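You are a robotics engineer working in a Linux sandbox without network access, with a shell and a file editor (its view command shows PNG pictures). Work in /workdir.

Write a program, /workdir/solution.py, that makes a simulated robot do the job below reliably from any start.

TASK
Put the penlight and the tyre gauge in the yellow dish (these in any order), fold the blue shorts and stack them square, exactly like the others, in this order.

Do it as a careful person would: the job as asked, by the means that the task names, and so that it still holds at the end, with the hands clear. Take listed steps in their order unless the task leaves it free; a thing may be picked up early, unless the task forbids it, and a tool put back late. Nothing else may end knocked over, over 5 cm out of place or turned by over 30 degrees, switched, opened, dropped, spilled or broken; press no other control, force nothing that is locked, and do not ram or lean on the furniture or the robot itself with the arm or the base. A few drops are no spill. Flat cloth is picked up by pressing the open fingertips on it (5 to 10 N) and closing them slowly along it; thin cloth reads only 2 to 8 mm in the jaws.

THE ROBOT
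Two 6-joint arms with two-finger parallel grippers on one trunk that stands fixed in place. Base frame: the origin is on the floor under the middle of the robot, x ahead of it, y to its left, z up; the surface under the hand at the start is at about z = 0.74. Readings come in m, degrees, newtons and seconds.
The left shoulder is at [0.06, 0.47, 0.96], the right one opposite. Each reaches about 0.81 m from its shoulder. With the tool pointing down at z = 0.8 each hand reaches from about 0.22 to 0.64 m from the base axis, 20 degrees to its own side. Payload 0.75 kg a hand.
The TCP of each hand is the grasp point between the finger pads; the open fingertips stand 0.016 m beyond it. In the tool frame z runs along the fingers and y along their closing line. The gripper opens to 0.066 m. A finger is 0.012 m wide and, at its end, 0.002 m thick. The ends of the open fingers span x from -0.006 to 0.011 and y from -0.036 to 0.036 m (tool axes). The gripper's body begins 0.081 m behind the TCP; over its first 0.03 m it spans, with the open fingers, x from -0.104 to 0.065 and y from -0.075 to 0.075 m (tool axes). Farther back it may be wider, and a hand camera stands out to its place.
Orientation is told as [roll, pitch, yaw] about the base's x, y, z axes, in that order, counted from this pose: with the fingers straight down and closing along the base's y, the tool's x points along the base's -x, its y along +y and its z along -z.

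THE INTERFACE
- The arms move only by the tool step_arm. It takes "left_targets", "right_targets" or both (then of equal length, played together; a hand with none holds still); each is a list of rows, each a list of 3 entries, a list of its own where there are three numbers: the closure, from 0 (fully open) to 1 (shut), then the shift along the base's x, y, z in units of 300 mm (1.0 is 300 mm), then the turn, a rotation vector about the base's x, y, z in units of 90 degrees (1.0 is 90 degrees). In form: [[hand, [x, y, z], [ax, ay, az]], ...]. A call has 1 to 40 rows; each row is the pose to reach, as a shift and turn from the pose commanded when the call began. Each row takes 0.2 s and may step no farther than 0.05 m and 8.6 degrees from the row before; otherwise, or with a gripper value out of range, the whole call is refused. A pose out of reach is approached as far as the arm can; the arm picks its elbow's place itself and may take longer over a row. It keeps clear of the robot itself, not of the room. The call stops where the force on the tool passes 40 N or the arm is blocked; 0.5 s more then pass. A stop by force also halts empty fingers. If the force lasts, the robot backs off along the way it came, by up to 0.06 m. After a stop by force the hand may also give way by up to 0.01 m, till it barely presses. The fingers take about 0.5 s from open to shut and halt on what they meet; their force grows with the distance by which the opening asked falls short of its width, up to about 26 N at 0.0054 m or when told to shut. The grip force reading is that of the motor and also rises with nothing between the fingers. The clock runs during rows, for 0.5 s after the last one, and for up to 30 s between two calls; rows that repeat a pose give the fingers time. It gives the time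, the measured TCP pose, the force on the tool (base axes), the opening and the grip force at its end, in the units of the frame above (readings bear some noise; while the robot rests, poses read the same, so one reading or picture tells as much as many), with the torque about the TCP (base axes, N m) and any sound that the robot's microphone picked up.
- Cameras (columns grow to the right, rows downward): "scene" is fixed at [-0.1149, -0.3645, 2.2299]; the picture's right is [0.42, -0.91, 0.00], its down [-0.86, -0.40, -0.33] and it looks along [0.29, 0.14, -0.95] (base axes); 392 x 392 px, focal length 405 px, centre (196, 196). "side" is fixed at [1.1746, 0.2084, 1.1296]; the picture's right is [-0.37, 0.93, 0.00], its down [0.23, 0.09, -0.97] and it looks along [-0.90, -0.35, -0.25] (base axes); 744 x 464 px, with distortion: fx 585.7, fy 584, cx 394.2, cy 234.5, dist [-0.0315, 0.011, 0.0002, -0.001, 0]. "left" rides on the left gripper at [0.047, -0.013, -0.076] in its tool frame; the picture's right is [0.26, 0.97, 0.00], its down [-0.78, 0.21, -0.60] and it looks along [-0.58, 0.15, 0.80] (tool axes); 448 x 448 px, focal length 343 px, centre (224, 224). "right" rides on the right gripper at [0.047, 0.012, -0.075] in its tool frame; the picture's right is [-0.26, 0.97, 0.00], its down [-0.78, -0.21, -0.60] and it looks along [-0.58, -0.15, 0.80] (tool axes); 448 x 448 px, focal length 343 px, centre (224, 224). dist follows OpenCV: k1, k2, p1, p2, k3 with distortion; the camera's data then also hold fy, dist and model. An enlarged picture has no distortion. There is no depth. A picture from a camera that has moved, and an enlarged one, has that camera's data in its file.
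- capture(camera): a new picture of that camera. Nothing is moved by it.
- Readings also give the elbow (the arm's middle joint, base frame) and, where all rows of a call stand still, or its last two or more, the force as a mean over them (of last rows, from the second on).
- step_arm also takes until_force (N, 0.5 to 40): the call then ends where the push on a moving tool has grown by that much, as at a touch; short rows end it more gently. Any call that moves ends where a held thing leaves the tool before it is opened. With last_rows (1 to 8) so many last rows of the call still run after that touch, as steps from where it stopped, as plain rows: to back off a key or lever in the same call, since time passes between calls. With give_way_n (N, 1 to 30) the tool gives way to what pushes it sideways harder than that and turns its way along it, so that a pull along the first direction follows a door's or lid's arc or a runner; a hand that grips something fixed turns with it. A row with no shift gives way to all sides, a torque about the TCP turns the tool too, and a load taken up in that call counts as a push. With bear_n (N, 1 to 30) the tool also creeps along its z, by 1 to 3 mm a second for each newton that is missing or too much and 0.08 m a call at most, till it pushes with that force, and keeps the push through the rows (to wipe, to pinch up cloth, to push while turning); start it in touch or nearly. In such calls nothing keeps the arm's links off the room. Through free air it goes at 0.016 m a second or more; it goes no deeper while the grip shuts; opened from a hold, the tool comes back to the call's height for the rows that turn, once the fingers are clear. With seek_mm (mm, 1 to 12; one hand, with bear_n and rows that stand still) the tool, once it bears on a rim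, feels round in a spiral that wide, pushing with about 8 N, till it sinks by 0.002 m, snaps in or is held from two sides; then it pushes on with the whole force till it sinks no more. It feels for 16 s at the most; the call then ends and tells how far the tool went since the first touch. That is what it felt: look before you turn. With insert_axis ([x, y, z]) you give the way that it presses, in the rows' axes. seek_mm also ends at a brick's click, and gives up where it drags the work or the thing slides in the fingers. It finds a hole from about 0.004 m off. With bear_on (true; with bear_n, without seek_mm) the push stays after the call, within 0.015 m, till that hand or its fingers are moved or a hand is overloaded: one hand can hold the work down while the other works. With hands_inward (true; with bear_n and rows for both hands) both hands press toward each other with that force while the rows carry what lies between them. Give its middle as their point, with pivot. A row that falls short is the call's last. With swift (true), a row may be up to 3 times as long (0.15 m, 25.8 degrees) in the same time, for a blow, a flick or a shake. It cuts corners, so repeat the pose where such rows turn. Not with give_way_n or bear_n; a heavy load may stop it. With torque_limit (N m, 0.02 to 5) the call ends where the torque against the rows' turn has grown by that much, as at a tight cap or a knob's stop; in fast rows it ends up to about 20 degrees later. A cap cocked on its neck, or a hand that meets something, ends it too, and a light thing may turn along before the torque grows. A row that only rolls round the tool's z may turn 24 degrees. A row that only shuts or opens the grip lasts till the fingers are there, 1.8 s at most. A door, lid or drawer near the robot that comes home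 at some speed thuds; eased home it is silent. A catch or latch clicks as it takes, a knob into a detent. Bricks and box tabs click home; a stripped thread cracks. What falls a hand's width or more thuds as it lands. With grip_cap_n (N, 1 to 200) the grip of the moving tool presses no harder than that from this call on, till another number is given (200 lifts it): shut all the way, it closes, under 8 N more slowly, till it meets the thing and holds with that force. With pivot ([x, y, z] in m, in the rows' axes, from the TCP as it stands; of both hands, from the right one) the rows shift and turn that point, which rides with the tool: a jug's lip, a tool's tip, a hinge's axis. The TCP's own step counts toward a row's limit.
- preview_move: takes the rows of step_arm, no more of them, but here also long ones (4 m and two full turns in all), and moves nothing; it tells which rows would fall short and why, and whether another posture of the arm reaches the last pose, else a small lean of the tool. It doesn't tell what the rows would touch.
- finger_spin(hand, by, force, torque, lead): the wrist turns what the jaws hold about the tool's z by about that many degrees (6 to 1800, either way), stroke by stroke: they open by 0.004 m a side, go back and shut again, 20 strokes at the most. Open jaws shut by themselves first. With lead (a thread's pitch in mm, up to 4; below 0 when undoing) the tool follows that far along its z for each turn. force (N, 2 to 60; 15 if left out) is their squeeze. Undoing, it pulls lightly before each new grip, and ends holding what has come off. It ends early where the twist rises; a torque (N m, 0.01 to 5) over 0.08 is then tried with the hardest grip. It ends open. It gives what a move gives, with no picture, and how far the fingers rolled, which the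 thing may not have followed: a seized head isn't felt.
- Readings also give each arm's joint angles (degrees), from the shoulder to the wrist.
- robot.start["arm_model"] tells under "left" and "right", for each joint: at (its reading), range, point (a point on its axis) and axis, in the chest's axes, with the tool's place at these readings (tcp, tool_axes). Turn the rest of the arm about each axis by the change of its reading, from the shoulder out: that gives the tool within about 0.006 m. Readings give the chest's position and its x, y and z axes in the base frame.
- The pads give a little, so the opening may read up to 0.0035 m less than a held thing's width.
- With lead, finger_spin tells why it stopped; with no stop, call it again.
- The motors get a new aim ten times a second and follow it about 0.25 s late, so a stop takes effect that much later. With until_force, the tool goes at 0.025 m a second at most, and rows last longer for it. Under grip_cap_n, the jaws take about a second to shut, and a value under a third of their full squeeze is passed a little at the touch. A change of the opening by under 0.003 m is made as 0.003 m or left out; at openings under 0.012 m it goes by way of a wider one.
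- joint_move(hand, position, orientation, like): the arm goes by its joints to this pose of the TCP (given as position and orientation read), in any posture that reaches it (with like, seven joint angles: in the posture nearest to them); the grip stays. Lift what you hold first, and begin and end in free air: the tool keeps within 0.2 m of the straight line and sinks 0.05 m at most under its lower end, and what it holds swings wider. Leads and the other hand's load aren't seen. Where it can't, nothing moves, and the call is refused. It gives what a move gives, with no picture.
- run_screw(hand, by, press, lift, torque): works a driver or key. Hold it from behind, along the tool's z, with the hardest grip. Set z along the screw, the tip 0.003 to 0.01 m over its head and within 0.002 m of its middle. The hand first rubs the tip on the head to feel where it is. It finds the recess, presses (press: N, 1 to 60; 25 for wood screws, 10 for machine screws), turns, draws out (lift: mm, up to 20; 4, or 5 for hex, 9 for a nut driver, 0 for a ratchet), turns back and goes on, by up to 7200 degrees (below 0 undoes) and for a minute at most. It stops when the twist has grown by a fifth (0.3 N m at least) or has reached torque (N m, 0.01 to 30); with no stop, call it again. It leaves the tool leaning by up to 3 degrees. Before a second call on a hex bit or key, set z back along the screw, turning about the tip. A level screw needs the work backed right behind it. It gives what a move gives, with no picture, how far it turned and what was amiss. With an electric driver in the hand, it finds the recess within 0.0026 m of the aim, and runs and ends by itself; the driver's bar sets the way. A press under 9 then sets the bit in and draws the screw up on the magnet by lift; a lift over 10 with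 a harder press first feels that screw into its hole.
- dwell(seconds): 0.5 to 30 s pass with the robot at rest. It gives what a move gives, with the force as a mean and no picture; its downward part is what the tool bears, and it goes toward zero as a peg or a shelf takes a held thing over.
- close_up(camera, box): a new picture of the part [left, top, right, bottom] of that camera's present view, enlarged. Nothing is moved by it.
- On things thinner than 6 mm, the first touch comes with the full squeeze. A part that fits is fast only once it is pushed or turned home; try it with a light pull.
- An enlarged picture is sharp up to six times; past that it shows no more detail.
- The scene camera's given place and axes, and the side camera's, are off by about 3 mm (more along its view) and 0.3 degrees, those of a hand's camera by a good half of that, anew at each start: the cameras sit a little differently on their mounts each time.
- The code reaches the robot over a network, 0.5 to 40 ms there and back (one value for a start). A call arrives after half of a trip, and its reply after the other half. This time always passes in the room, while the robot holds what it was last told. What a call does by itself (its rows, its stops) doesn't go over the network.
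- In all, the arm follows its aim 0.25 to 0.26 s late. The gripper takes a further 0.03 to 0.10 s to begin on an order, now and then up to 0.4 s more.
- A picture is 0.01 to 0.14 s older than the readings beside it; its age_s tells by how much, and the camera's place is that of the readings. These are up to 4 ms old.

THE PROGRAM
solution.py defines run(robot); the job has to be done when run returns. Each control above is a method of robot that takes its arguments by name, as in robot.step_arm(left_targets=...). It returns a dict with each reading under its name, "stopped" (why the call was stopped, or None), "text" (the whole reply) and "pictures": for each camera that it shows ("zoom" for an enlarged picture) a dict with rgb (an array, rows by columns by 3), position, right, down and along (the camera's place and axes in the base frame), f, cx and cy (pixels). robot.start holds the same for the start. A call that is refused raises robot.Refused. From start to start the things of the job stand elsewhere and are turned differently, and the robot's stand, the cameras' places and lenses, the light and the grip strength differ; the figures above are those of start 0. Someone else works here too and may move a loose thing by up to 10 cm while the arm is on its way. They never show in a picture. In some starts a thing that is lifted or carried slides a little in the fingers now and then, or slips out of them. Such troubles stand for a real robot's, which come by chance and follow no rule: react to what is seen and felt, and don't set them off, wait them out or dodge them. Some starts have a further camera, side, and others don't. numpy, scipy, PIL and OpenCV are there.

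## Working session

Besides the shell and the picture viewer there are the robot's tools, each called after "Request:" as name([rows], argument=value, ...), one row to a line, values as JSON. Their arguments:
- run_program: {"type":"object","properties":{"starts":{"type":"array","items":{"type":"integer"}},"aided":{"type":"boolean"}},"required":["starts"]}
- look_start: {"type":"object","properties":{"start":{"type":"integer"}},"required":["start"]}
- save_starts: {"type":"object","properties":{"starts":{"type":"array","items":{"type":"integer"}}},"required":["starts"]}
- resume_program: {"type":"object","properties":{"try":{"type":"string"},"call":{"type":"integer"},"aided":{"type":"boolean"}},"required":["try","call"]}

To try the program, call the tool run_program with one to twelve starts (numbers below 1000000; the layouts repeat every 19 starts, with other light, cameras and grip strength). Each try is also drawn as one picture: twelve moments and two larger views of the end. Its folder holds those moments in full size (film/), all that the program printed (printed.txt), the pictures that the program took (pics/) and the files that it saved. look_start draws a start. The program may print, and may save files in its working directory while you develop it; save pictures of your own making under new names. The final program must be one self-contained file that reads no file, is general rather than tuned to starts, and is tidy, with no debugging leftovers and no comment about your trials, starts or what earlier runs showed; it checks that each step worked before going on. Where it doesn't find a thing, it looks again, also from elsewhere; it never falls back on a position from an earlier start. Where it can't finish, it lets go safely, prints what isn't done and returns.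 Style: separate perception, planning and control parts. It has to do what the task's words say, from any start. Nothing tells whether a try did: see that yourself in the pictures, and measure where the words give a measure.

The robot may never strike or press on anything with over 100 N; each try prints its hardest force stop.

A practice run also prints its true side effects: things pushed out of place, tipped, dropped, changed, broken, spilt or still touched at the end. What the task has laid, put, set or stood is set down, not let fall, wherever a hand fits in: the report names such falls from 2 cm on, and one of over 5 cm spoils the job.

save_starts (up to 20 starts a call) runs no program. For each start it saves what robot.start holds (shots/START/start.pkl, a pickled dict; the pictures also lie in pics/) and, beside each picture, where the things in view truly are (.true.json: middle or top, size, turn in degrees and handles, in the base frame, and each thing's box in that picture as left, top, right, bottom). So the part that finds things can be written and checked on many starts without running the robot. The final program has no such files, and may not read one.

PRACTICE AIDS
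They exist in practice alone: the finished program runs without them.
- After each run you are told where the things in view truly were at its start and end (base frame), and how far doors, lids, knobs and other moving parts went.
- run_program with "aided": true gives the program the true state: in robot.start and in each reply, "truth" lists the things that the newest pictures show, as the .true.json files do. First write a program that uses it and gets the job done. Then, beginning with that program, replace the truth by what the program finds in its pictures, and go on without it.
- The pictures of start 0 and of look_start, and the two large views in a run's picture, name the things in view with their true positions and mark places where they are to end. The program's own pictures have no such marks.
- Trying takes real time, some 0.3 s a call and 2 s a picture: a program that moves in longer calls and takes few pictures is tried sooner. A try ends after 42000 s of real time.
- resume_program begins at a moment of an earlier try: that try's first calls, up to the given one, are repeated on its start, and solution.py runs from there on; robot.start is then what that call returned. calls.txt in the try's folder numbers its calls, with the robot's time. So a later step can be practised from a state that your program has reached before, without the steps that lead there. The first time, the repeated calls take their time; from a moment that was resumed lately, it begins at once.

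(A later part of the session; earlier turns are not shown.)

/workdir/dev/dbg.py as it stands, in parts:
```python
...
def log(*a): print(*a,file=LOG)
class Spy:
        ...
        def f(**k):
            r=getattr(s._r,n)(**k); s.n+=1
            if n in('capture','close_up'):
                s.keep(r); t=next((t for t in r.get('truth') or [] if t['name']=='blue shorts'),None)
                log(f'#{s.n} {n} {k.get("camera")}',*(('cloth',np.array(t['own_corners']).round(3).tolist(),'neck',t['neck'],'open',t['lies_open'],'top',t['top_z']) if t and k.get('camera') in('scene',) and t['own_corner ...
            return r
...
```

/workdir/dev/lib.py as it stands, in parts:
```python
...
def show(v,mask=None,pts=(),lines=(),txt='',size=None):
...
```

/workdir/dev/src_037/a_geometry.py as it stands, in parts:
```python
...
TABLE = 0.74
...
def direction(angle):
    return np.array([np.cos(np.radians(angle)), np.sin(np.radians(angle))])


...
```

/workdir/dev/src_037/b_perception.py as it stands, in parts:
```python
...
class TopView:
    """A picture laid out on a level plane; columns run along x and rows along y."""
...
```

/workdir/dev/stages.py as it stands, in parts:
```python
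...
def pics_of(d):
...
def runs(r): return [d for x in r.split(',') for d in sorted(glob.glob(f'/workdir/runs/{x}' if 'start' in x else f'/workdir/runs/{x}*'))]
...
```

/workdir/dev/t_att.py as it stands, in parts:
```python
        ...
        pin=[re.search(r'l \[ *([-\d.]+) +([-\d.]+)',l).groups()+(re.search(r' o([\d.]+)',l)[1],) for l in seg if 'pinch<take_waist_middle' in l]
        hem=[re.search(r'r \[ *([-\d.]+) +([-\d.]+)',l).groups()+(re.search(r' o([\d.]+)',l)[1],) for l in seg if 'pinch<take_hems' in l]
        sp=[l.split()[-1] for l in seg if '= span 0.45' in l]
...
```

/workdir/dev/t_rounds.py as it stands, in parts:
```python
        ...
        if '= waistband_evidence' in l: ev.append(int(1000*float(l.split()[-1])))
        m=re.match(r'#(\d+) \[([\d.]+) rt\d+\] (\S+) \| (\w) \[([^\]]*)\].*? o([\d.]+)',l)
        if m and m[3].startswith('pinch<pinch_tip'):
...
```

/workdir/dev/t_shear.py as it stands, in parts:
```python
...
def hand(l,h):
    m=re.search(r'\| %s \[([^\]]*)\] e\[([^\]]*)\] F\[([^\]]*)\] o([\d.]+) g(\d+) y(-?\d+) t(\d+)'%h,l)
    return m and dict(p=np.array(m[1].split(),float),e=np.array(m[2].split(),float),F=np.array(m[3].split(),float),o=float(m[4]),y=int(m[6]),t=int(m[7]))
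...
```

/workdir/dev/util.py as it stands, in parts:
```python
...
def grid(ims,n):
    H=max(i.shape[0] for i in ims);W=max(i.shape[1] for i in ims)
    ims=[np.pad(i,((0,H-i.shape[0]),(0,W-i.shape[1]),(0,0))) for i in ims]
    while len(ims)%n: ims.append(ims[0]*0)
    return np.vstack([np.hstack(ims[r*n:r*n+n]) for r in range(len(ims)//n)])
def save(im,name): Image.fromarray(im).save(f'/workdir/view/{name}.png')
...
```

```bash
cd /workdir && for d in runs/036_* runs/037_*; do echo -n "${d##*/}: "; grep -E "hover<pinch_tip|pinch<pinch_or" $d/log.txt | awk '/hover<pinch_tip/{h=1;next} h{match($0,/\| [lr]/); s=substr($0,RSTART+2,1); match($0,/ o[0-9.]+/); o=substr($0,RSTART+2,RLENGTH-2)*1000; match($0,/ y-?[0-9]+/); printf "%s%.1f%s ", s,o,(o<0.6?"("substr($0,RSTART+2,RLENGTH-2)")":""); h=0}'; echo; done; python3 dev/t_att.py 037 300 | cut -c1-330
```

```text
036_start209: 
036_start210: r2.4 l3.6 
036_start211: r2.7 l2.0 r1.9 l0.0(4) l3.1 r2.7 l2.9 r2.7 l2.9 l0.0(5) l3.7 l3.1 r2.6 l4.1 r3.9 l3.1 r3.1 l4.3 
036_start212: r2.5 l2.3 r1.6 l2.5 r2.7 l3.1 r2.0 l3.0 r2.4 l3.0 l7.6 l3.1 l4.1 l3.3 r3.5 
036_start213: r2.9 l4.5 r7.0 l2.2 l2.6 r3.5 l1.9 r2.6 l2.6 r4.8 l2.2 r5.4 r4.2 l2.6 
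036_start214: r3.7 l3.6 r2.2 l3.0 l3.8 l3.5 l4.4 l3.4 l5.2 l3.8 l6.4 l8.4 l4.1 r3.8 l3.7 l6.0 l3.6 l7.0 l2.3 l5.0 l3.2 l8.2 r2.9 
036_start216: r3.1 l2.7 r2.0 l3.4 l4.1 l7.5 l4.4 l3.1 l4.4 l6.1 l4.4 l3.1 r2.7 r1.7 r8.5 l3.1 
036_start217: r2.1 l2.7 
036_start218: r2.2 l2.5 r3.7 l3.1 l5.0 r2.2 l2.2 r2.5 l3.1 
036_start221: r1.8 l3.1 
036_start222: r2.2 l2.5 l2.5 l3.2 r5.0 l2.7 r2.4 l2.7 l2.2 l2.2 r4.1 l2.1 r2.5 r3.1 
036_start227: r2.2 l2.9 
037_start228: r2.3 l1.8 
037_start230: r3.9 l2.3 r2.0 l6.6 l3.9 r7.8 l2.3 r3.5 l4.7 r3.1 r3.5 l3.1 r3.1 l3.5 
037_start232: r3.4 r3.4 l0.0(-124) l0.0(-123) l0.0(-130) l0.0(-126) l0.0(-124) l0.0(-123) l0.0(-126) l0.0(-125) l0.0(-126) l0.0(-121) l0.0(-119) l0.0(-119) l0.0(-120) l0.0(-123) l0.0(-122) l0.0(-121) l0.0(-121) l0.0(-120) l0.0(-120) l0.0(-119) l0.0(1) l2.1 r4.2 
037_start234: r2.5 l2.7 r4.7 r4.0 l3.5 r3.0 l5.0 r4.7 r0.0(107) r0.0(106) r0.0(107) r3.5 r3.0 
037_start236: r2.2 r4.2 l9.5 r4.0 l2.9 r2.2 l2.4 r5.5 l3.1 r3.7 l3.5 r7.9 
037_start238: r3.2 l3.2 r1.4 l3.2 
037_start239: r0.0(25) r0.0(29) r0.0(30) r1.8 l2.4 r2.4 l3.4 r1.3 l3.4 r4.6 l3.2 r7.3 l7.9 r3.2 l3.3 r3.2 l0.0(-31) 
037_start241: r3.3 l2.3 r3.0 l3.3 r3.6 l8.3 r3.3 l6.9 r2.6 r4.0 l4.0 r3.3 l4.0 r3.6 
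037_start242: r3.0 l2.4 r0.9 r0.0(94) r2.7 l2.4 
037_start243: r0.0(95) r3.0 l2.9 r2.2 l3.7 
037_start245: r4.5 l9.0 r2.5 l9.0 r3.1 l2.2 l2.5 
037_start246: r1.9 l8.4 
228 190 neck [0.666 0.078] CDx [0.678 0.664] hems [[0.278, 0.071], [0.296, 0.121]] W [('0.611', '0.0032')] H [('0.301', '0.101', '0.0023'), ('0.29', '0.096', '0.0056')] gaps 2 span ['0.414'] | (F([0.264 0.245] -91.4), 0.004) |  7.0) 0.261x0.307), 0.009)
230 286 neck [0.657 0.088] CDx [0.669 0.663] hems [[0.414, 0.067], [0.41, 0.105]] W [('0.608', '0.0082')] H [('0.438', '0.083', '0.0035')] gaps 1 span ['0.393'] | (F([0.36  0.218] -91.0), 0.011) | None
234 209 neck [0.673 0.088] CDx [0.678 0.673] hems [[0.286, 0.053], [0.286, 0.127]] W [('0.618', '0.0037')] H [('0.285', '0.056', '0.0025'), ('0.285', '0.054', '0.004')] gaps 3 span ['0.384'] | (F([0.262 0.215] -89.1), 0.016) | None
234 434 neck [0.668 0.088] CDx [0.681 0.669] hems [[0.264, 0.041], [0.264, 0.115]] W [('0.613', '0.004')] H [('0.323', '0.058', '0.0018'), ('0.325', '0.05', '0.0022'), ('0.324', '0.056', '0.0035')] gaps 3 span ['0.369'] | (F([0.265 0.218] -91.9), 0.012) | None
236 270 neck [0.667 0.086] CDx [0.664 0.669] hems [[0.386, 0.031], [0.384, 0.079]] W [('0.617', '0.0044')] H [('0.414', '0.037', '0.0029'), ('0.388', '-0.003', '0.0037')] gaps 6 span ['0.454'] | (F([0.359 0.248] -88.5), 0.019) | None
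236 626 neck [0.661 0.092] CDx [0.653 0.663] hems [[0.408, 0.057], [0.406, 0.101]] W [('0.615', '0.004')] H [('0.431', '0.057', '0.0048')] gaps 1 span ['0.442'] | (F([0.358 0.242] -92.6), 0.006) |  0.0) 0.261x0.333), 0.010)
238 196 neck [0.657 0.084] CDx [0.67  0.663] hems [[0.36, 0.049], [0.362, 0.101]] W [('0.607', '0.0047')] H [('0.375', '0.06', '0.0032')] gaps 2 span ['0.431'] | (F([0.321 0.25 ] -96.3), 0.004) |  9.5) 0.264x0.287), 0.010)
238 346 neck [0.671 0.091] CDx [0.667 0.674] hems [[0.356, 0.037], [0.364, 0.091]] W [('0.63', '0.0054')] H [('0.374', '0.051', '0.0025'), ('0.375', '0.054', '0.0043')] gaps 1 span ['0.45'] | (F([0.322 0.238] -95.9), 0.006) |  6.0) 0.264x0.303), 0.006)
239 230 neck [0.57  0.104] CDx [0.627 0.642] hems [[0.226, 0.067], [0.246, 0.125]] W [('0.568', '0.0067')] H [('0.241', '0.055', '0.0032')] gaps 2 span ['0.403'] | (F([0.264 0.251] -94.5), 0.008) |  8.5) 0.282x0.289), 0.011)
239 529 neck [0.678 0.095] CDx [0.674 0.687] hems [[0.302, 0.065], [0.308, 0.137]] W [('0.618', '0.005')] H [('0.321', '0.068', '0.0'), ('0.319', '0.066', '0.0024'), ('0.32', '0.067', '0.0043')] gaps 1 span ['0.368'] | (F([0.265 0.22 ] -92.1), 0.012) | None
241 282 neck [0.656 0.085] CDx [0.667 0.658] hems [[0.388, 0.059], [0.384, 0.095]] W [('0.604', '0.0046')] H [('0.393', '0.039', '0.0036')] gaps 2 span ['0.443'] | (F([0.345 0.246] -87.4), 0.018) | None
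241 492 neck [0.666 0.078] CDx [0.667 0.664] hems [[0.388, 0.063], [0.388, 0.109]] W [('0.614', '0.004')] H [('0.389', '0.055', '0.0066')] gaps 3 span ['0.46'] | (F([0.354 0.245] -88.1), 0.014) | None
242 210 neck [0.659 0.075] CDx [0.666 0.665] hems [[0.264, 0.053], [0.274, 0.125]] W [('0.608', '0.0051')] H [('0.301', '0.088', '0.0036')] gaps 1 span ['0.378'] | (F([0.264 0.219] -92.0), 0.003) |  2.0) 0.314x0.343), 0.013)
242 406 neck [0.668 0.099] CDx [0.665 0.682] hems [[0.284, 0.045], [0.278, 0.113]] W [('0.615', '0.0039')] H [('0.294', '0.063', '0.0039')] gaps 2 span ['0.408'] | (F([0.271 0.234] -97.0), 0.004) |  5.5) 0.285x0.311), 0.007)
243 208 neck [0.653 0.077] CDx [0.652 0.656] hems [[0.374, 0.053], [0.374, 0.109]] W [('0.602', '0.0093')] H [('0.392', '0.084', '0.0037')] gaps 2 span ['0.403'] | (F([0.322 0.232] -96.7), 0.006) |  0.0) 0.272x0.333), 0.012)
243 353 neck [0.657 0.092] CDx [0.655 0.665] hems [[0.368, 0.071], [0.364, 0.121]] W [('0.608', '0.007')] H [('0.372', '0.122', '0.0022'), ('0.367', '0.1', '0.005')] gaps 2 span ['0.425'] | (F([0.324 0.231] -97.6), 0.005) |  7.0) 0.274x0.307), 0.010)
245 196 neck [0.659 0.089] CDx [0.674 0.656] hems [[0.264, 0.063], [0.27, 0.139]] W [('0.599', '0.007')] H [('0.293', '0.071', '0.0039')] gaps 4 span ['0.42'] | (F([0.258 0.22 ] -90.7), 0.010) | None
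245 338 neck [0.67  0.086] CDx [0.661 0.671] hems [[0.272, 0.037], [0.28, 0.111]] W [('0.614', '0.0059')] H [('0.388', '0.07', '0.0036')] gaps 1 span ['0.331'] | (F([0.251 0.207] -94.9), 0.006) |  0.0) 0.290x0.349), 0.009)
245 518 neck [0.662 0.087] CDx [0.673 0.658] hems [[0.322, 0.035], [0.302, 0.107]] W [('0.601', '0.005')] H [('0.341', '0.042', '0.0048')] gaps 3 span ['0.375'] | (F([0.258 0.225] -96.8), 0.006) |  3.5) 0.272x0.307), 0.006)
246 209 neck [0.671 0.109] CDx [0.692 0.649] hems [[0.248, 0.043], [0.244, 0.121]] W [('0.616', '0.0041')] H [('0.305', '0.069', '0.0024'), ('0.316', '0.05', '0.0038')] gaps 2 span ['0.331'] | (F([0.274 0.204] -96.1), 0.007) |  12.0) 0.274x0.315), 0.008)
```

View /workdir/view/a.png

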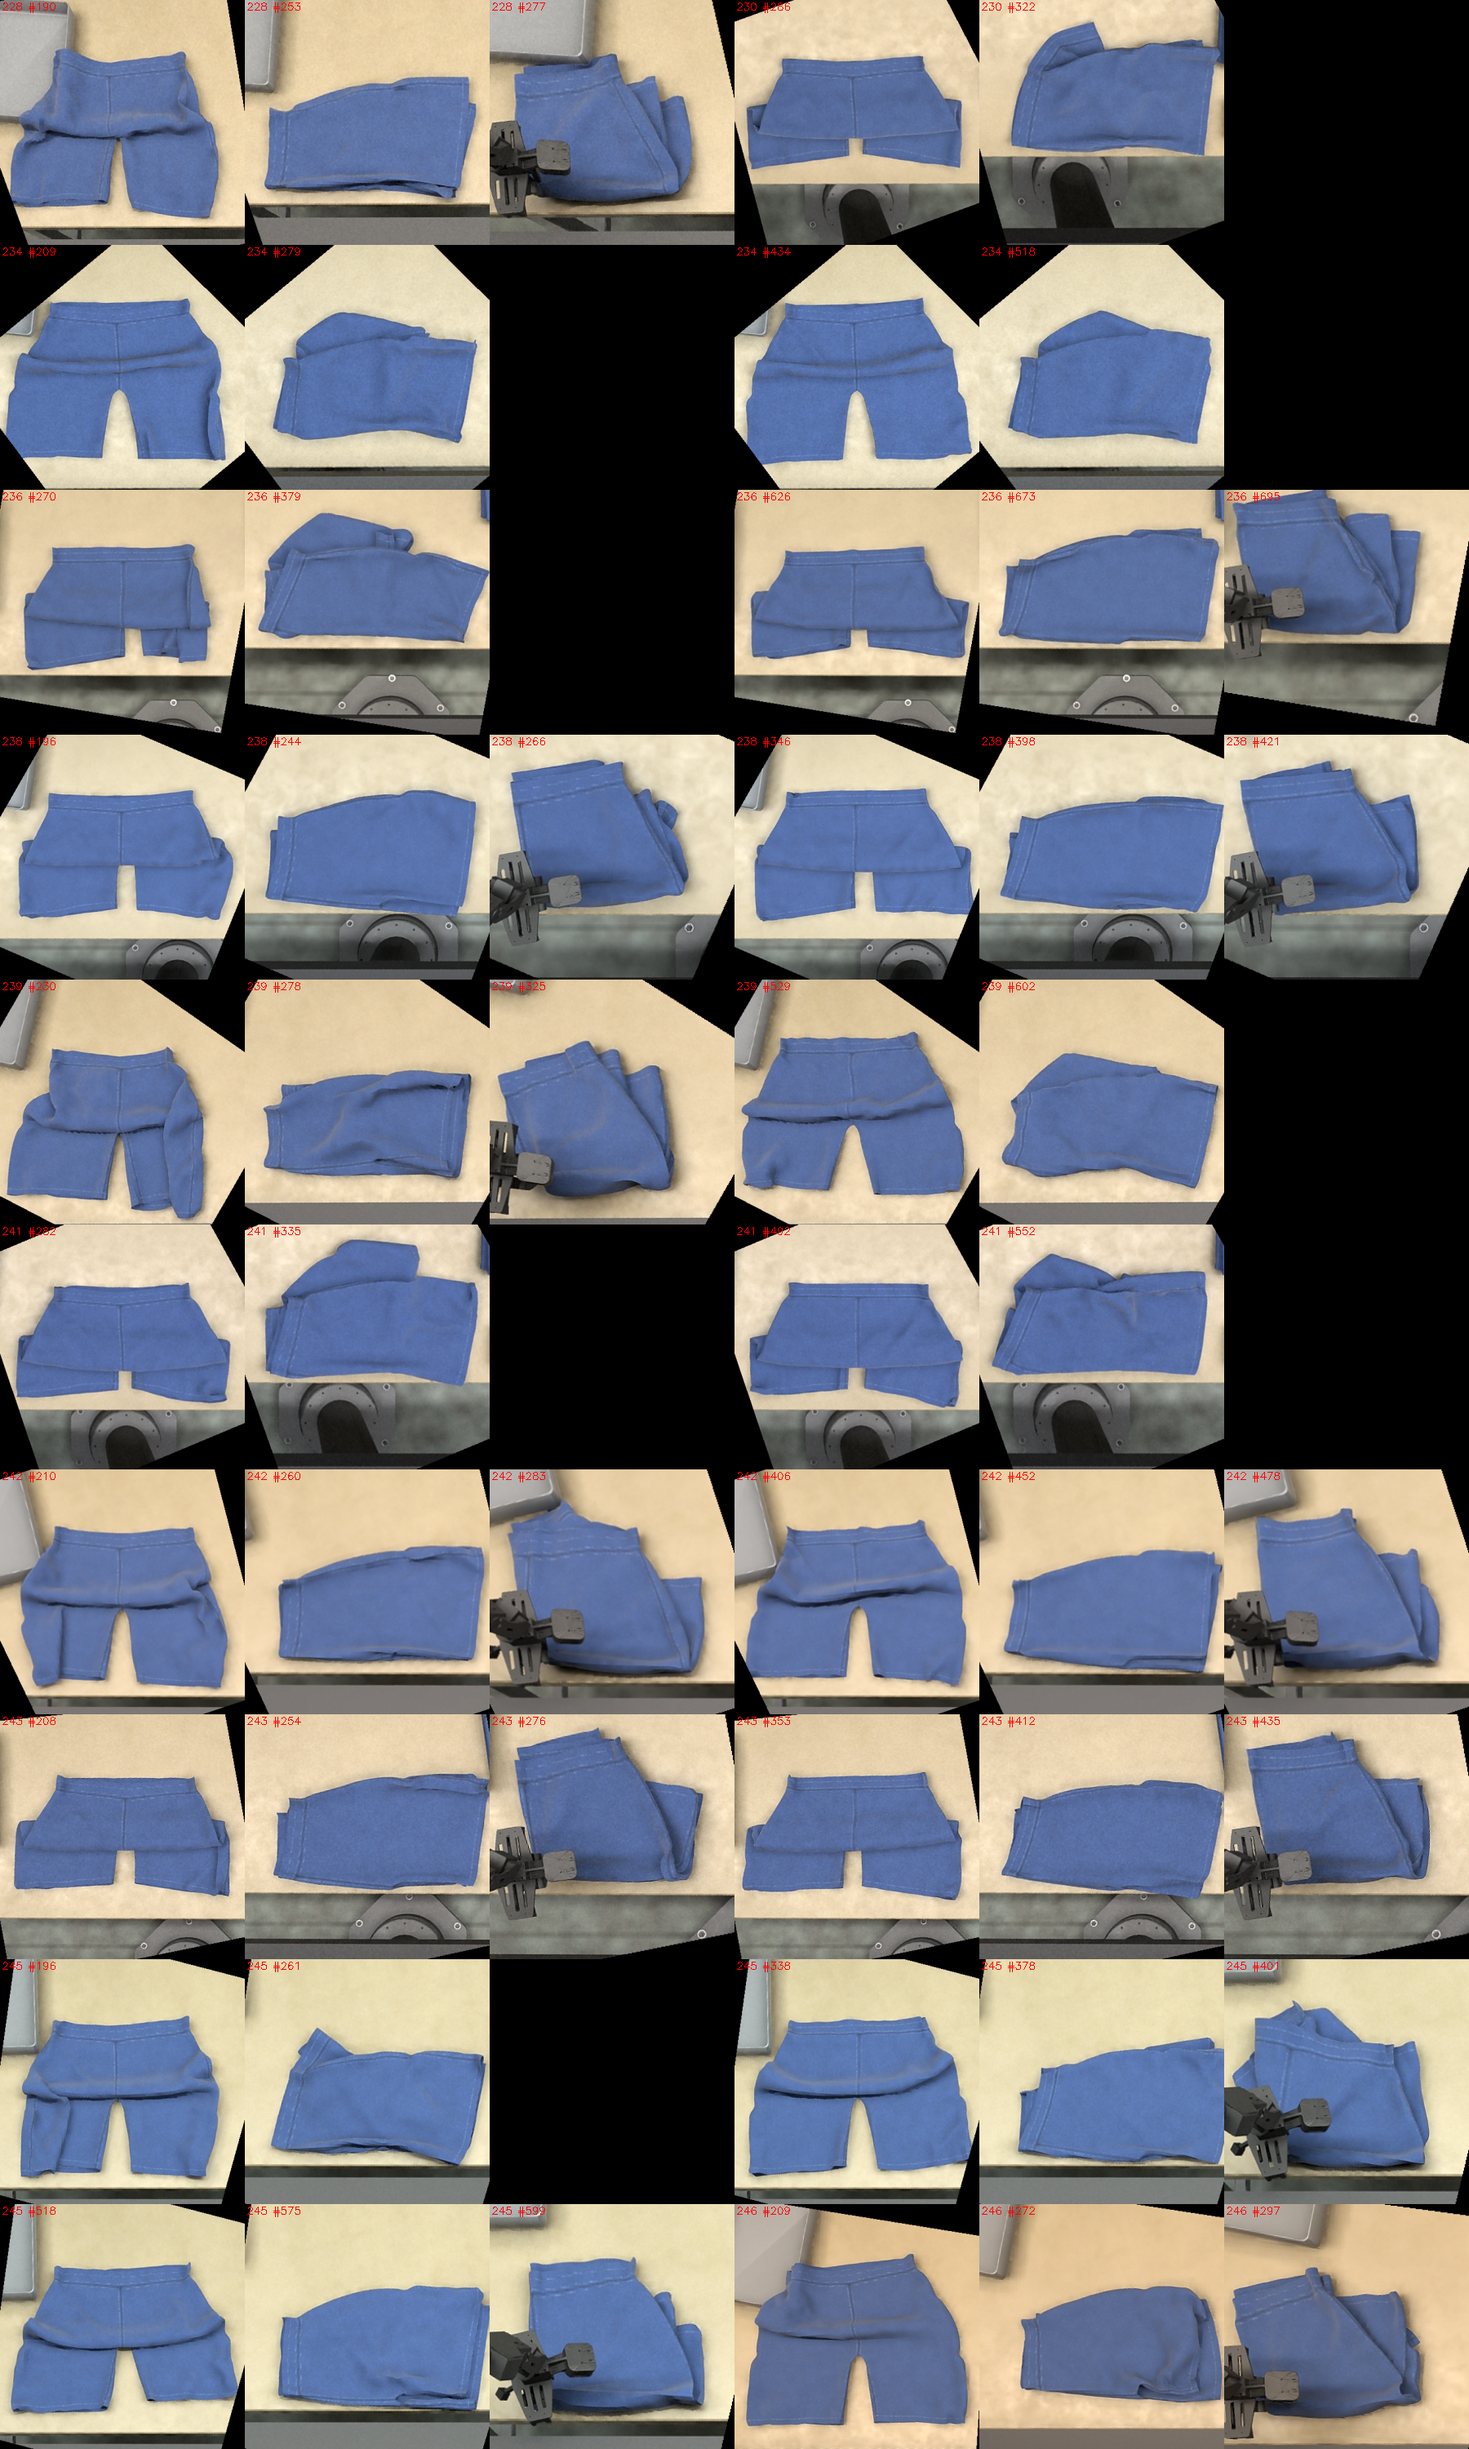

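```bash
cd /workdir && cat dev/t_hem.py; sed -n 1,40p dev/stages.py
```

```text
src=open('/workdir/dev/stages.py').read().split("if __name__")[0]; exec(src)
rows=[]
for d in runs(sys.argv[1]):
    L=open(d+'/log.txt').read().split('\n')
    for q in pics_of(d):
        if q['cam']=='right' and q['stage']=='flat' and 'inner_hem' in q['next']:
            i=L.index(q['line']); j=i-1
            while not L[j].startswith('#'): j-=1
            t=int(re.search(r' t(\d+)',L[j])[1]); s=q['next'].split('corners')[1].strip()
            pos=np.array(list(map(float,re.search(r'\| r \[([^\]]*)\]',L[j])[1].split())))
            c=None if s=='None' else np.array(eval(s))
            v=TopView(pic(q['file']),pos[:2] if c is None else c.mean(0),0.07,TABLE+0.005,0.001)
            ok=c is not None and v.sample(v.framed,c-(0.008,0)).all()
            rows.append((pos[0],show(v,size=140,pts=[c],txt=f"{d[-3:]}#{q['n']} t{t} x{pos[0]:.2f}"+('' if ok else '!'))))
rows.sort(key=lambda r:r[0]); save(grid([r[1] for r in rows],12),'a')
# stages.py RUN size stage... : top views of the scene zooms that belong to given stages, one row per start
exec(open('/workdir/dev/lib.py').read())
def pics_of(d):
    "(call number, camera, file) for each picture that the program took"
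    L=open(d+'/log.txt').read().split('\n'); fs=[f for f in sorted(glob.glob(d+'/pics/*.png')) if not os.path.basename(f).startswith('000')]
    out=[]; stage='start'; last=''
    for i,l in enumerate(L):
        if l.startswith('STAGE'): stage=l.split()[1]
        m=re.match(r'#(\d+) (capture|close_up) (\w+)',l)
        if m: out.append(dict(n=int(m[1]),cam='zoom' if m[2]=='close_up' else m[3],stage=stage,file=fs[len(out)],after=last,next=L[i+1],line=l))
        m=re.match(r'#\d+ \[[^\]]*\] (\S+)',l)
        if m: last=m[1]
    return out
def runs(r): return [d for x in r.split(',') for d in sorted(glob.glob(f'/workdir/runs/{x}' if 'start' in x else f'/workdir/runs/{x}*'))]
def zoom_view(p,half=None,z=TABLE+0.005,cell=0.002):
    c=p['position']+(lambda d:d*(z-p['position'][2])/d[2])(p['along']+(p['rgb'].shape[1]/2-p['cx'])/p['f']*p['right']+(p['rgb'].shape[0]/2-p['cy'])/p['f']*p['down'])
    return TopView(p,c[:2],half or 0.33,z,cell)
if __name__=='__main__':
    S=int(sys.argv[2]); ncol=int(sys.argv[3]); ims=[]
    for d in runs(sys.argv[1]):
        P=pics_of(d); row=[]
        for spec in sys.argv[4:]:
            st,cam,k=spec.split(':'); sel=[q for q in P if q['stage']==st and q['cam']==cam]
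            try: q=sel[int(k)]
            except IndexError: row.append(np.zeros((S,S,3),np.uint8)); continue
            p=pic(q['file']); t=f"{d.split('start')[1]} {st} #{q['n']}"
            if cam=='zoom': row.append(show(zoom_view(p),txt=t,size=S))
            else:
                i=cv2.resize(p['rgb'],(S,S),interpolation=cv2.INTER_AREA); i=np.clip(i*(245/max(np.percentile(i,98),120)),0,255).astype(np.uint8); cv2.putText(i,t,(2,12),0,0.42,(255,0,0),1); row.append(i)
        if any(r.any() for r in row): ims+=row
    save(grid(ims,ncol),'a')
```

```bash
cd /workdir && cat > dev/t_hs.py <<'E'
# t_hs.py RUNS size [only calls] : sequence of hand views at the hems for each attempt, with what was done after each
src=open('/workdir/dev/stages.py').read().split("if __name__")[0]; exec(src)
S=int(sys.argv[2]); only=sys.argv[3:] ; out=[]; W=9
for d in runs(sys.argv[1]):
    L=open(d+'/log.txt').read().split('\n'); rows=[]
    for q in pics_of(d):
        if q['stage']!='flat' or 'inner_hem' not in q['next']: continue
        if q['cam']=='zoom': rows.append([q]); continue
        rows[-1].append(q)
    for r in rows:
        tag=f"{d[-3:]}:{r[0]['n']}"
        if only and tag not in only: continue
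        ims=[]
        for k,q in enumerate(r[1:]):
            i=L.index(q['line']); j=i-1
            while not L[j].startswith('#'): j-=1
            s=q['next'].split('corners')[1].strip(); c=None if s=='None' else np.array(eval(s))
            P=lambda l:np.array(list(map(float,re.search(r'\| r \[([^\]]*)\]',l)[1].split())))
            pos=P(L[j]); seg=[]
            for l in L[i+1:]:
                if 'capture' in l or l.startswith('STAGE'): break
                seg.append(l)
            act=''; tips=None
            sh=[n for n,l in enumerate(seg) if re.search(r'\] (shut<pinch|close_gap<)',l)]
            if sh:
                l=seg[sh[0]-1]; l=l if l.startswith('#') else seg[sh[0]]; y=int(re.search(r' y(-?\d+)',l)[1]); t=int(re.search(r' t(\d+)',l)[1]); p=P(l)[:2]
                tips=[p+0.033*direction(y+90),p-0.033*direction(y+90)]
                o=[re.search(r' o([\d.]+)',l)[1] for l in seg if 'pinch<take_hems' in l]
                act=f"t{t} "+(f"P{float(o[0])*1000:.1f}" if o else 'gap')
            v=TopView(pic(q['file']),pos[:2] if c is None else c.mean(0)+(0.015,0),0.085,TABLE+0.005,0.001)
            im=show(v,size=S,pts=[c,tips],txt=f"{d[-3:]}#{q['n']} {act}"); cv2.putText(im,str((pos[:2] if c is None else c.mean(0)).round(3)),(2,S-4),0,0.42,(255,255,0),1); ims.append(im)
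        out+=ims+[np.full((S,S,3),255,np.uint8)]
save(grid(out,W),'a')
E
python3 dev/t_hs.py 037 190 234:209 234:434 236:270 239:529 241:282 241:492 245:338 246:209
```

```text
(no output)
```

View /workdir/view/a.png

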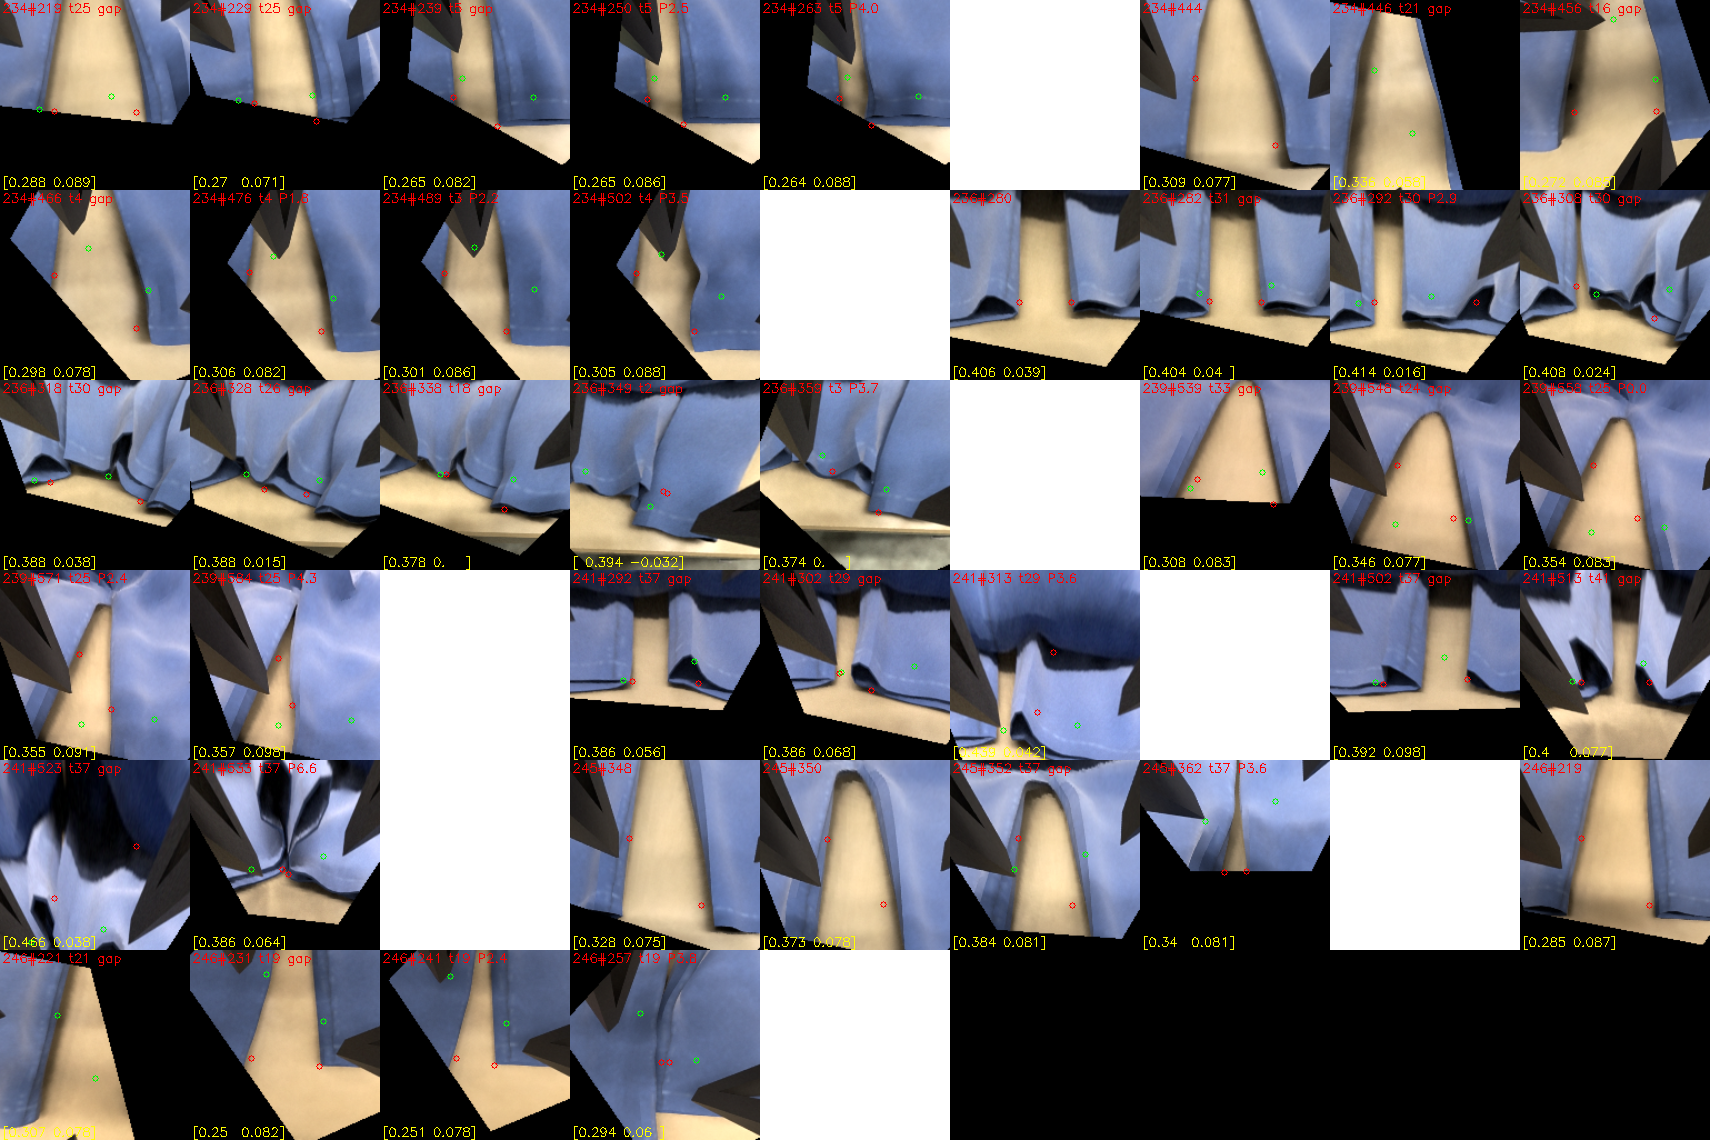

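```bash
cd /workdir && grep -E "measure_overhang|= correction" runs/037_*/log.txt; cat dev/t_stk.py | head -20; python3 dev/t_stk.py 037 420 3
```

```text
runs/037_start228/log.txt:   = measure_overhang [[-0.001, 0.011], [-0.003, 0.005]]
runs/037_start228/log.txt:   = correction None
runs/037_start238/log.txt:   = measure_overhang [[0.005, 0.02], [0.002, 0.001]]
runs/037_start238/log.txt:   = correction [-0.0, 0.011]
runs/037_start242/log.txt:   = measure_overhang [[0.012, -0.001], [0.002, 0.004]]
runs/037_start242/log.txt:   = correction None
runs/037_start243/log.txt:   = measure_overhang [[0.001, -0.005], [-0.002, 0.002]]
runs/037_start243/log.txt:   = correction None
runs/037_start245/log.txt:   = measure_overhang [[0.005, -0.009], [0.003, 0.01]]
runs/037_start245/log.txt:   = correction None
runs/037_start246/log.txt:   = measure_overhang [[0.002, 0.012], [-0.007, 0.003]]
runs/037_start246/log.txt:   = correction None
exec(open('/workdir/dev/stages.py').read().split("if __name__")[0])
import ast
ims=[]; S=int(sys.argv[2])
for d in runs(sys.argv[1]):
    P=pics_of(d); Z=[q for q in P if q['stage']=='stacked' and q['cam']=='zoom']
    if not Z: continue
    a=[q for q in P if q['cam']=='zoom' and q['n']<Z[0]['n'] and '= pile' in q['next']][-1]
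    m=re.search(r'F\(\[(.*?)\] (\S+)\)',a['next']); F=Frame(np.array([float(x) for x in m[1].split()]),float(m[2])); c=F.world(PILE_MIDDLE)
    for q in ([Z[0],Z[-1]] if len(Z)>1 else Z):
        v=TopView(pic(q['file']),c,0.24,PILE_TOP+0.012,0.001); m=re.search(r'cloth (\[\[.*\]\]) neck (\[.*?\])',q['line'])
        ims.append(show(v,pts=[*np.array(ast.literal_eval(m[1])),np.array(ast.literal_eval(m[2]))] if m else (),lines=[F.world(FOLDED)],txt=f"{d.split('start')[1]} #{q['n']}",size=S))
    if len(sys.argv)>4:
      for q in [q for q in P if q['stage']=='stacked' and q['cam']=='side'][:1]:
        p=pic(q['file']); u=project(p,at(c,PILE_TOP))[0].astype(int); x0=int(np.clip(u[0]-150,0,p['rgb'].shape[1]-300)); y0=int(np.clip(u[1]-150,0,p['rgb'].shape[0]-300)); ims.append(cv2.resize(p['rgb'][y0:y0+300,x0:x0+300],(S,S)))
save(grid(ims,int(sys.argv[3])),'a')
```

```bash
cd /workdir && for s in 230 236 241; do echo == $s; awk '/^STAGE lay/{f=1;print "--"} /^STAGE (flat|corner)/{f=0} f&&/close_up/{n=$1; c=$0; sub(/.*cloth /,"",c); sub(/ neck.*/,"",c)} f&&/inner_hem/{print n, $3,$4,$5,$6, "  T", c}' runs/037_start$s/log.txt | cut -c1-170; done
```

```text
== 230
--
#206 [[0.428, 0.057], [0.424, 0.117]]   T [[0.408, 0.343, 0.761], [0.404, -0.144, 0.756], [0.66, -0.09, 0.781], [0.659, 0.256, 0.758]]
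#210 [[0.43, 0.071], [0.422, 0.115]]   T [[0.411, 0.346, 0.761], [0.38, -0.132, 0.759], [0.66, -0.091, 0.781], [0.659, 0.256, 0.758]]
#214 [[0.35, 0.069], [0.348, 0.109]]   T [[0.337, 0.348, 0.761], [0.302, -0.134, 0.732], [0.66, -0.09, 0.781], [0.66, 0.258, 0.759]]
--
#278 [[0.434, 0.065], [0.44, 0.115]]   T [[0.412, 0.366, 0.756], [0.419, -0.15, 0.741], [0.667, -0.09, 0.779], [0.667, 0.258, 0.774]]
#282 [[0.414, 0.067], [0.41, 0.105]]   T [[0.377, 0.357, 0.756], [0.379, -0.185, 0.751], [0.667, -0.089, 0.777], [0.667, 0.258, 0.774]]
--
#494 [[0.42, 0.051], [0.416, 0.123]]   T [[0.431, -0.213, 0.741], [0.406, 0.342, 0.76], [0.661, 0.252, 0.771], [0.669, -0.088, 0.78]]
#498 [[0.432, 0.053], [0.432, 0.105]]   T [[0.419, -0.211, 0.747], [0.405, 0.326, 0.759], [0.659, 0.251, 0.768], [0.668, -0.089, 0.78]]
#502 [[0.356, 0.057], [0.346, 0.099]]   T [[0.339, -0.207, 0.751], [0.312, 0.319, 0.765], [0.662, 0.251, 0.771], [0.668, -0.089, 0.78]]
--
#577 [[0.418, 0.083], [0.412, 0.143]]   T [[0.4, -0.179, 0.754], [0.407, 0.311, 0.756], [0.668, 0.252, 0.763], [0.652, -0.087, 0.787]]
#581 [[0.424, 0.091], [0.414, 0.149]]   T [[0.375, -0.168, 0.751], [0.428, 0.321, 0.755], [0.666, 0.252, 0.763], [0.652, -0.087, 0.786]]
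#585 [[0.322, 0.089], [0.324, 0.135]]   T [[0.306, -0.166, 0.694], [0.312, 0.253, 0.752], [0.667, 0.253, 0.759], [0.652, -0.086, 0.786]]
--
#652 None      T [[0.426, -0.182, 0.745], [0.445, 0.387, 0.754], [0.666, 0.252, 0.767], [0.664, -0.083, 0.778]]
#656 [[0.428, 0.069], [0.43, 0.135]]   T [[0.42, -0.191, 0.745], [0.441, 0.387, 0.752], [0.667, 0.252, 0.769], [0.666, -0.084, 0.78]]
#660 [[0.44, 0.077], [0.434, 0.127]]   T [[0.417, -0.182, 0.746], [0.419, 0.265, 0.757], [0.666, 0.252, 0.768], [0.665, -0.084, 0.779]]
== 236
--
#262 [[0.404, 0.033], [0.414, 0.089]]   T [[0.398, -0.209, 0.744], [0.394, 0.335, 0.756], [0.66, 0.254, 0.766], [0.662, -0.096, 0.78]]
#266 [[0.386, 0.033], [0.384, 0.079]]   T [[0.364, -0.073, 0.751], [0.346, 0.32, 0.757], [0.662, 0.254, 0.766], [0.662, -0.095, 0.781]]
--
#618 [[0.428, 0.041], [0.422, 0.111]]   T [[0.426, -0.197, 0.75], [0.402, 0.348, 0.747], [0.658, 0.258, 0.754], [0.653, -0.078, 0.796]]
#622 [[0.408, 0.057], [0.406, 0.101]]   T [[0.38, -0.181, 0.75], [0.379, 0.341, 0.75], [0.656, 0.259, 0.756], [0.654, -0.078, 0.797]]
== 241
--
#274 [[0.43, 0.055], [0.43, 0.097]]   T [[0.405, 0.351, 0.742], [0.421, -0.192, 0.759], [0.656, -0.065, 0.787], [0.657, 0.25, 0.762]]
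#278 [[0.388, 0.059], [0.384, 0.095]]   T [[0.366, 0.35, 0.742], [0.365, -0.186, 0.759], [0.656, -0.065, 0.785], [0.658, 0.249, 0.761]]
--
#407 None      T [[0.408, -0.179, 0.755], [0.418, 0.37, 0.753], [0.65, 0.246, 0.78], [0.644, -0.079, 0.791]]
#411 None      T [[0.427, -0.19, 0.755], [0.421, 0.337, 0.741], [0.655, 0.247, 0.781], [0.646, -0.078, 0.789]]
#415 None      T [[0.427, -0.191, 0.755], [0.423, 0.339, 0.741], [0.651, 0.247, 0.778], [0.642, -0.077, 0.786]]
--
#484 [[0.424, 0.059], [0.42, 0.121]]   T [[0.394, -0.167, 0.753], [0.427, 0.377, 0.752], [0.667, 0.259, 0.755], [0.651, -0.084, 0.79]]
#488 [[0.388, 0.063], [0.388, 0.107]]   T [[0.352, -0.161, 0.754], [0.384, 0.365, 0.753], [0.665, 0.26, 0.758], [0.65, -0.084, 0.794]]
```

View /workdir/view/a.png

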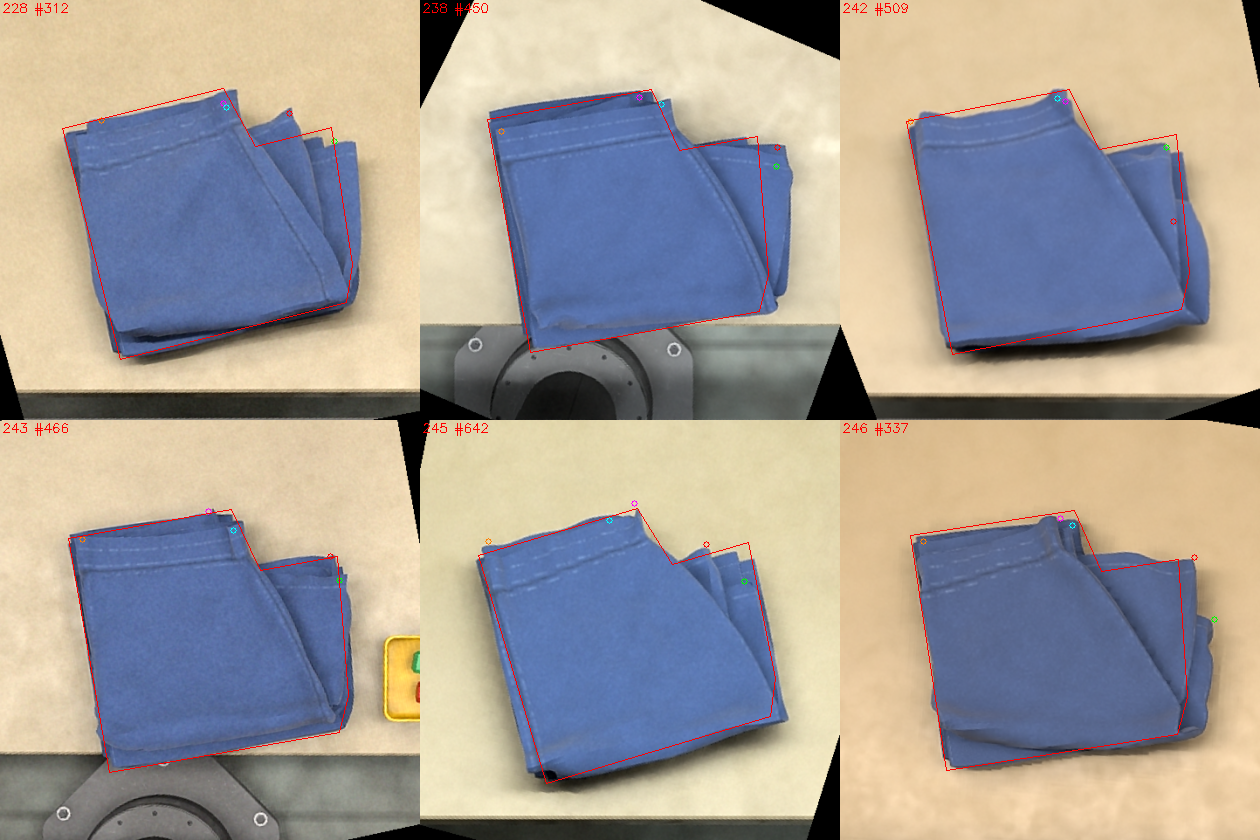

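```bash
cd /workdir && grep -n -A12 "^def outward_lay" dev/src_036/a_plans.py; grep -n -A18 "def lay_flat" dev/src_036/d_tshorts.py; python3 - <<'E'
import glob,re
near={0:.235,1:.185,2:.335,3:.185,4:.285,5:.185,6:.185,7:.285,8:.335,9:.185,10:.285,11:.185,12:.235,13:.335,14:.235,15:.285,16:.235,17:.235,18:.185}
for r in('035','036','037'):
  R=[]
  for d in sorted(glob.glob(f'runs/{r}_*')):
    s=int(d.split('start')[1]); L=open(d+'/log.txt').read().split('\n'); f=0; o=''
    for l in L:
        if l.startswith('STAGE'): f=l.split()[1]=='lay'; o+=' |' if f else ''
        if f and 'inner_hem' in l:
            c=l.split('corners')[1].strip(); o+=' None' if c=='None' else ' %.3f(g%.0f)'%((eval(c)[0][0]+eval(c)[1][0])/2,1000*(eval(c)[1][1]-eval(c)[0][1]))
    R.append((near[s%19],s,o))
  for x in sorted(R): print(r,*x)
E
```

```text
123:def outward_lay(hems, waist, drop):
124-    """Stations that lay the shorts out between two distances ahead; what does not fit in between is laid in a pleat."""
125-    pleat = [(waist - 0.22, 0.21)] if waist - hems < drop - 0.045 else []
126-    return drawing_out(hems, drop) + pleat + [(waist - 0.035, 0.055), (waist, 0.035)]
127-
128-
129-def cross_fold(widths):
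130-    """How far from the waist the fold runs, and its slant, such that the legs' ends come out as wide as the pile's."""
131-    slant = np.clip(min((0.311 - width) / (2 * (along - 0.27)) for along, width in widths.items()), 0, 0.09)
132-    return 0.262 - 0.06 * slant, slant
133-
134-
135-def inward_lay(drop, start):
259:    def lay_flat(self):
260-        """Draws the shorts out on the table till their legs end side by side; gives the frame between the waistband's ends."""
261-        frame, half = Frame(np.array([0.0, FOLDING_LINE]), 0.0), self.hands.span() / 2
262-        hems, drop, room = self.near + 0.045, LENGTH, room_ahead(frame, half, FAR_REACH + 0.005)
263-        for again in range(3):
264-            if again:
265-                self.arms.carry(*two_handed(frame, half, [(0.55, LENGTH + 0.1)], WIDE_HOLD))
266-            self.hands.lay(two_handed(frame, half, outward_lay(hems, room, drop), WIDE_HOLD))
267-            corners = self.look_at_hems()[2]
268-            if corners is None or corners[:, 0].min() < self.near + 0.015:
269-                hems += 0.012
270-            elif corners[:, 0].mean() > 0.425:
271-                drop -= 0.025
272-            elif np.ptp(corners[:, 0]) < 0.035 + 0.01 * again:
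273-                waist = frame_between(self.hands.holds())
274-                self.hands.release(HANDS)
275-                self.note_corner(waist, (-0.015, half), -90)
276-                return waist
277-        raise Setback("the shorts do not lie flat")
035 0.185 191  | 0.285(g72) | 0.295(g58) | 0.297(g34)
035 0.185 193  | 0.311(g70) | 0.289(g60) | 0.308(g52)
035 0.185 195  | 0.286(g74) | 0.319(g64) | 0.295(g54)
035 0.185 199  | 0.293(g72) | 0.291(g62) | 0.290(g68)
035 0.235 190  | 0.309(g60) | 0.311(g46) | 0.325(g52)
035 0.235 202  | 0.351(g74) | 0.341(g48) | 0.347(g40)
035 0.235 207  | 0.321(g70) | 0.330(g72) | 0.325(g64)
035 0.285 194  | 0.378(g64) | 0.400(g46) | 0.408(g50)
035 0.285 197  | 0.354(g28) | 0.383(g34) | 0.379(g58)
035 0.285 205  | 0.394(g60) | 0.388(g34) | 0.386(g66)
035 0.335 192  | 0.453(g48) 0.443(g50) 0.441(g50) | 0.441(g40) 0.435(g28) 0.455(g14) | 0.463(g40) 0.476(g44) 0.449(g54)
035 0.335 198  | 0.442(g58) 0.447(g54) 0.437(g56)
036 0.185 210  | 0.275(g60)
036 0.185 212  | 0.267(g76) | 0.299(g72) | 0.272(g74)
036 0.185 214  | 0.316(g74) 0.310(g70)
036 0.185 218  | 0.316(g44) | 0.292(g74) | 0.296(g72)
036 0.185 227  | 0.271(g76)
036 0.235 209 
036 0.235 221  | 0.291(g70)
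036 0.285 213  | 0.381(g54) | 0.379(g70)
036 0.285 216  | 0.386(g54) | 0.375(g68)
036 0.335 211  | 0.419(g62) | 0.409(g74) | 0.403(g74) | 0.421(g22)
036 0.335 217 
036 0.335 222  | 0.431(g36) 0.397(g40) | 0.428(g46) 0.413(g36) | 0.423(g62)
037 0.185 234  | 0.284(g74) | 0.264(g74)
037 0.185 239  | 0.236(g58) | 0.320(g68)
037 0.185 246  | 0.246(g78)
037 0.235 228  | 0.286(g50)
037 0.235 242  | 0.269(g72) | 0.281(g68)
037 0.235 245  | 0.267(g76) | 0.276(g74) | 0.312(g72)
037 0.285 232 
037 0.285 238  | 0.361(g52) | 0.360(g54)
037 0.285 243  | 0.374(g56) | 0.366(g50)
037 0.335 230  | 0.426(g60) 0.426(g44) 0.349(g40) | 0.437(g50) 0.412(g38) | 0.418(g72) 0.432(g52) 0.351(g42) | 0.415(g60) 0.419(g58) 0.323(g46) | None 0.429(g66) 0.437(g50)
037 0.335 236  | 0.409(g56) 0.385(g46) | 0.425(g70) 0.407(g44)
037 0.335 241  | 0.430(g42) 0.386(g36) | None None None | 0.422(g62) 0.388(g44)
```

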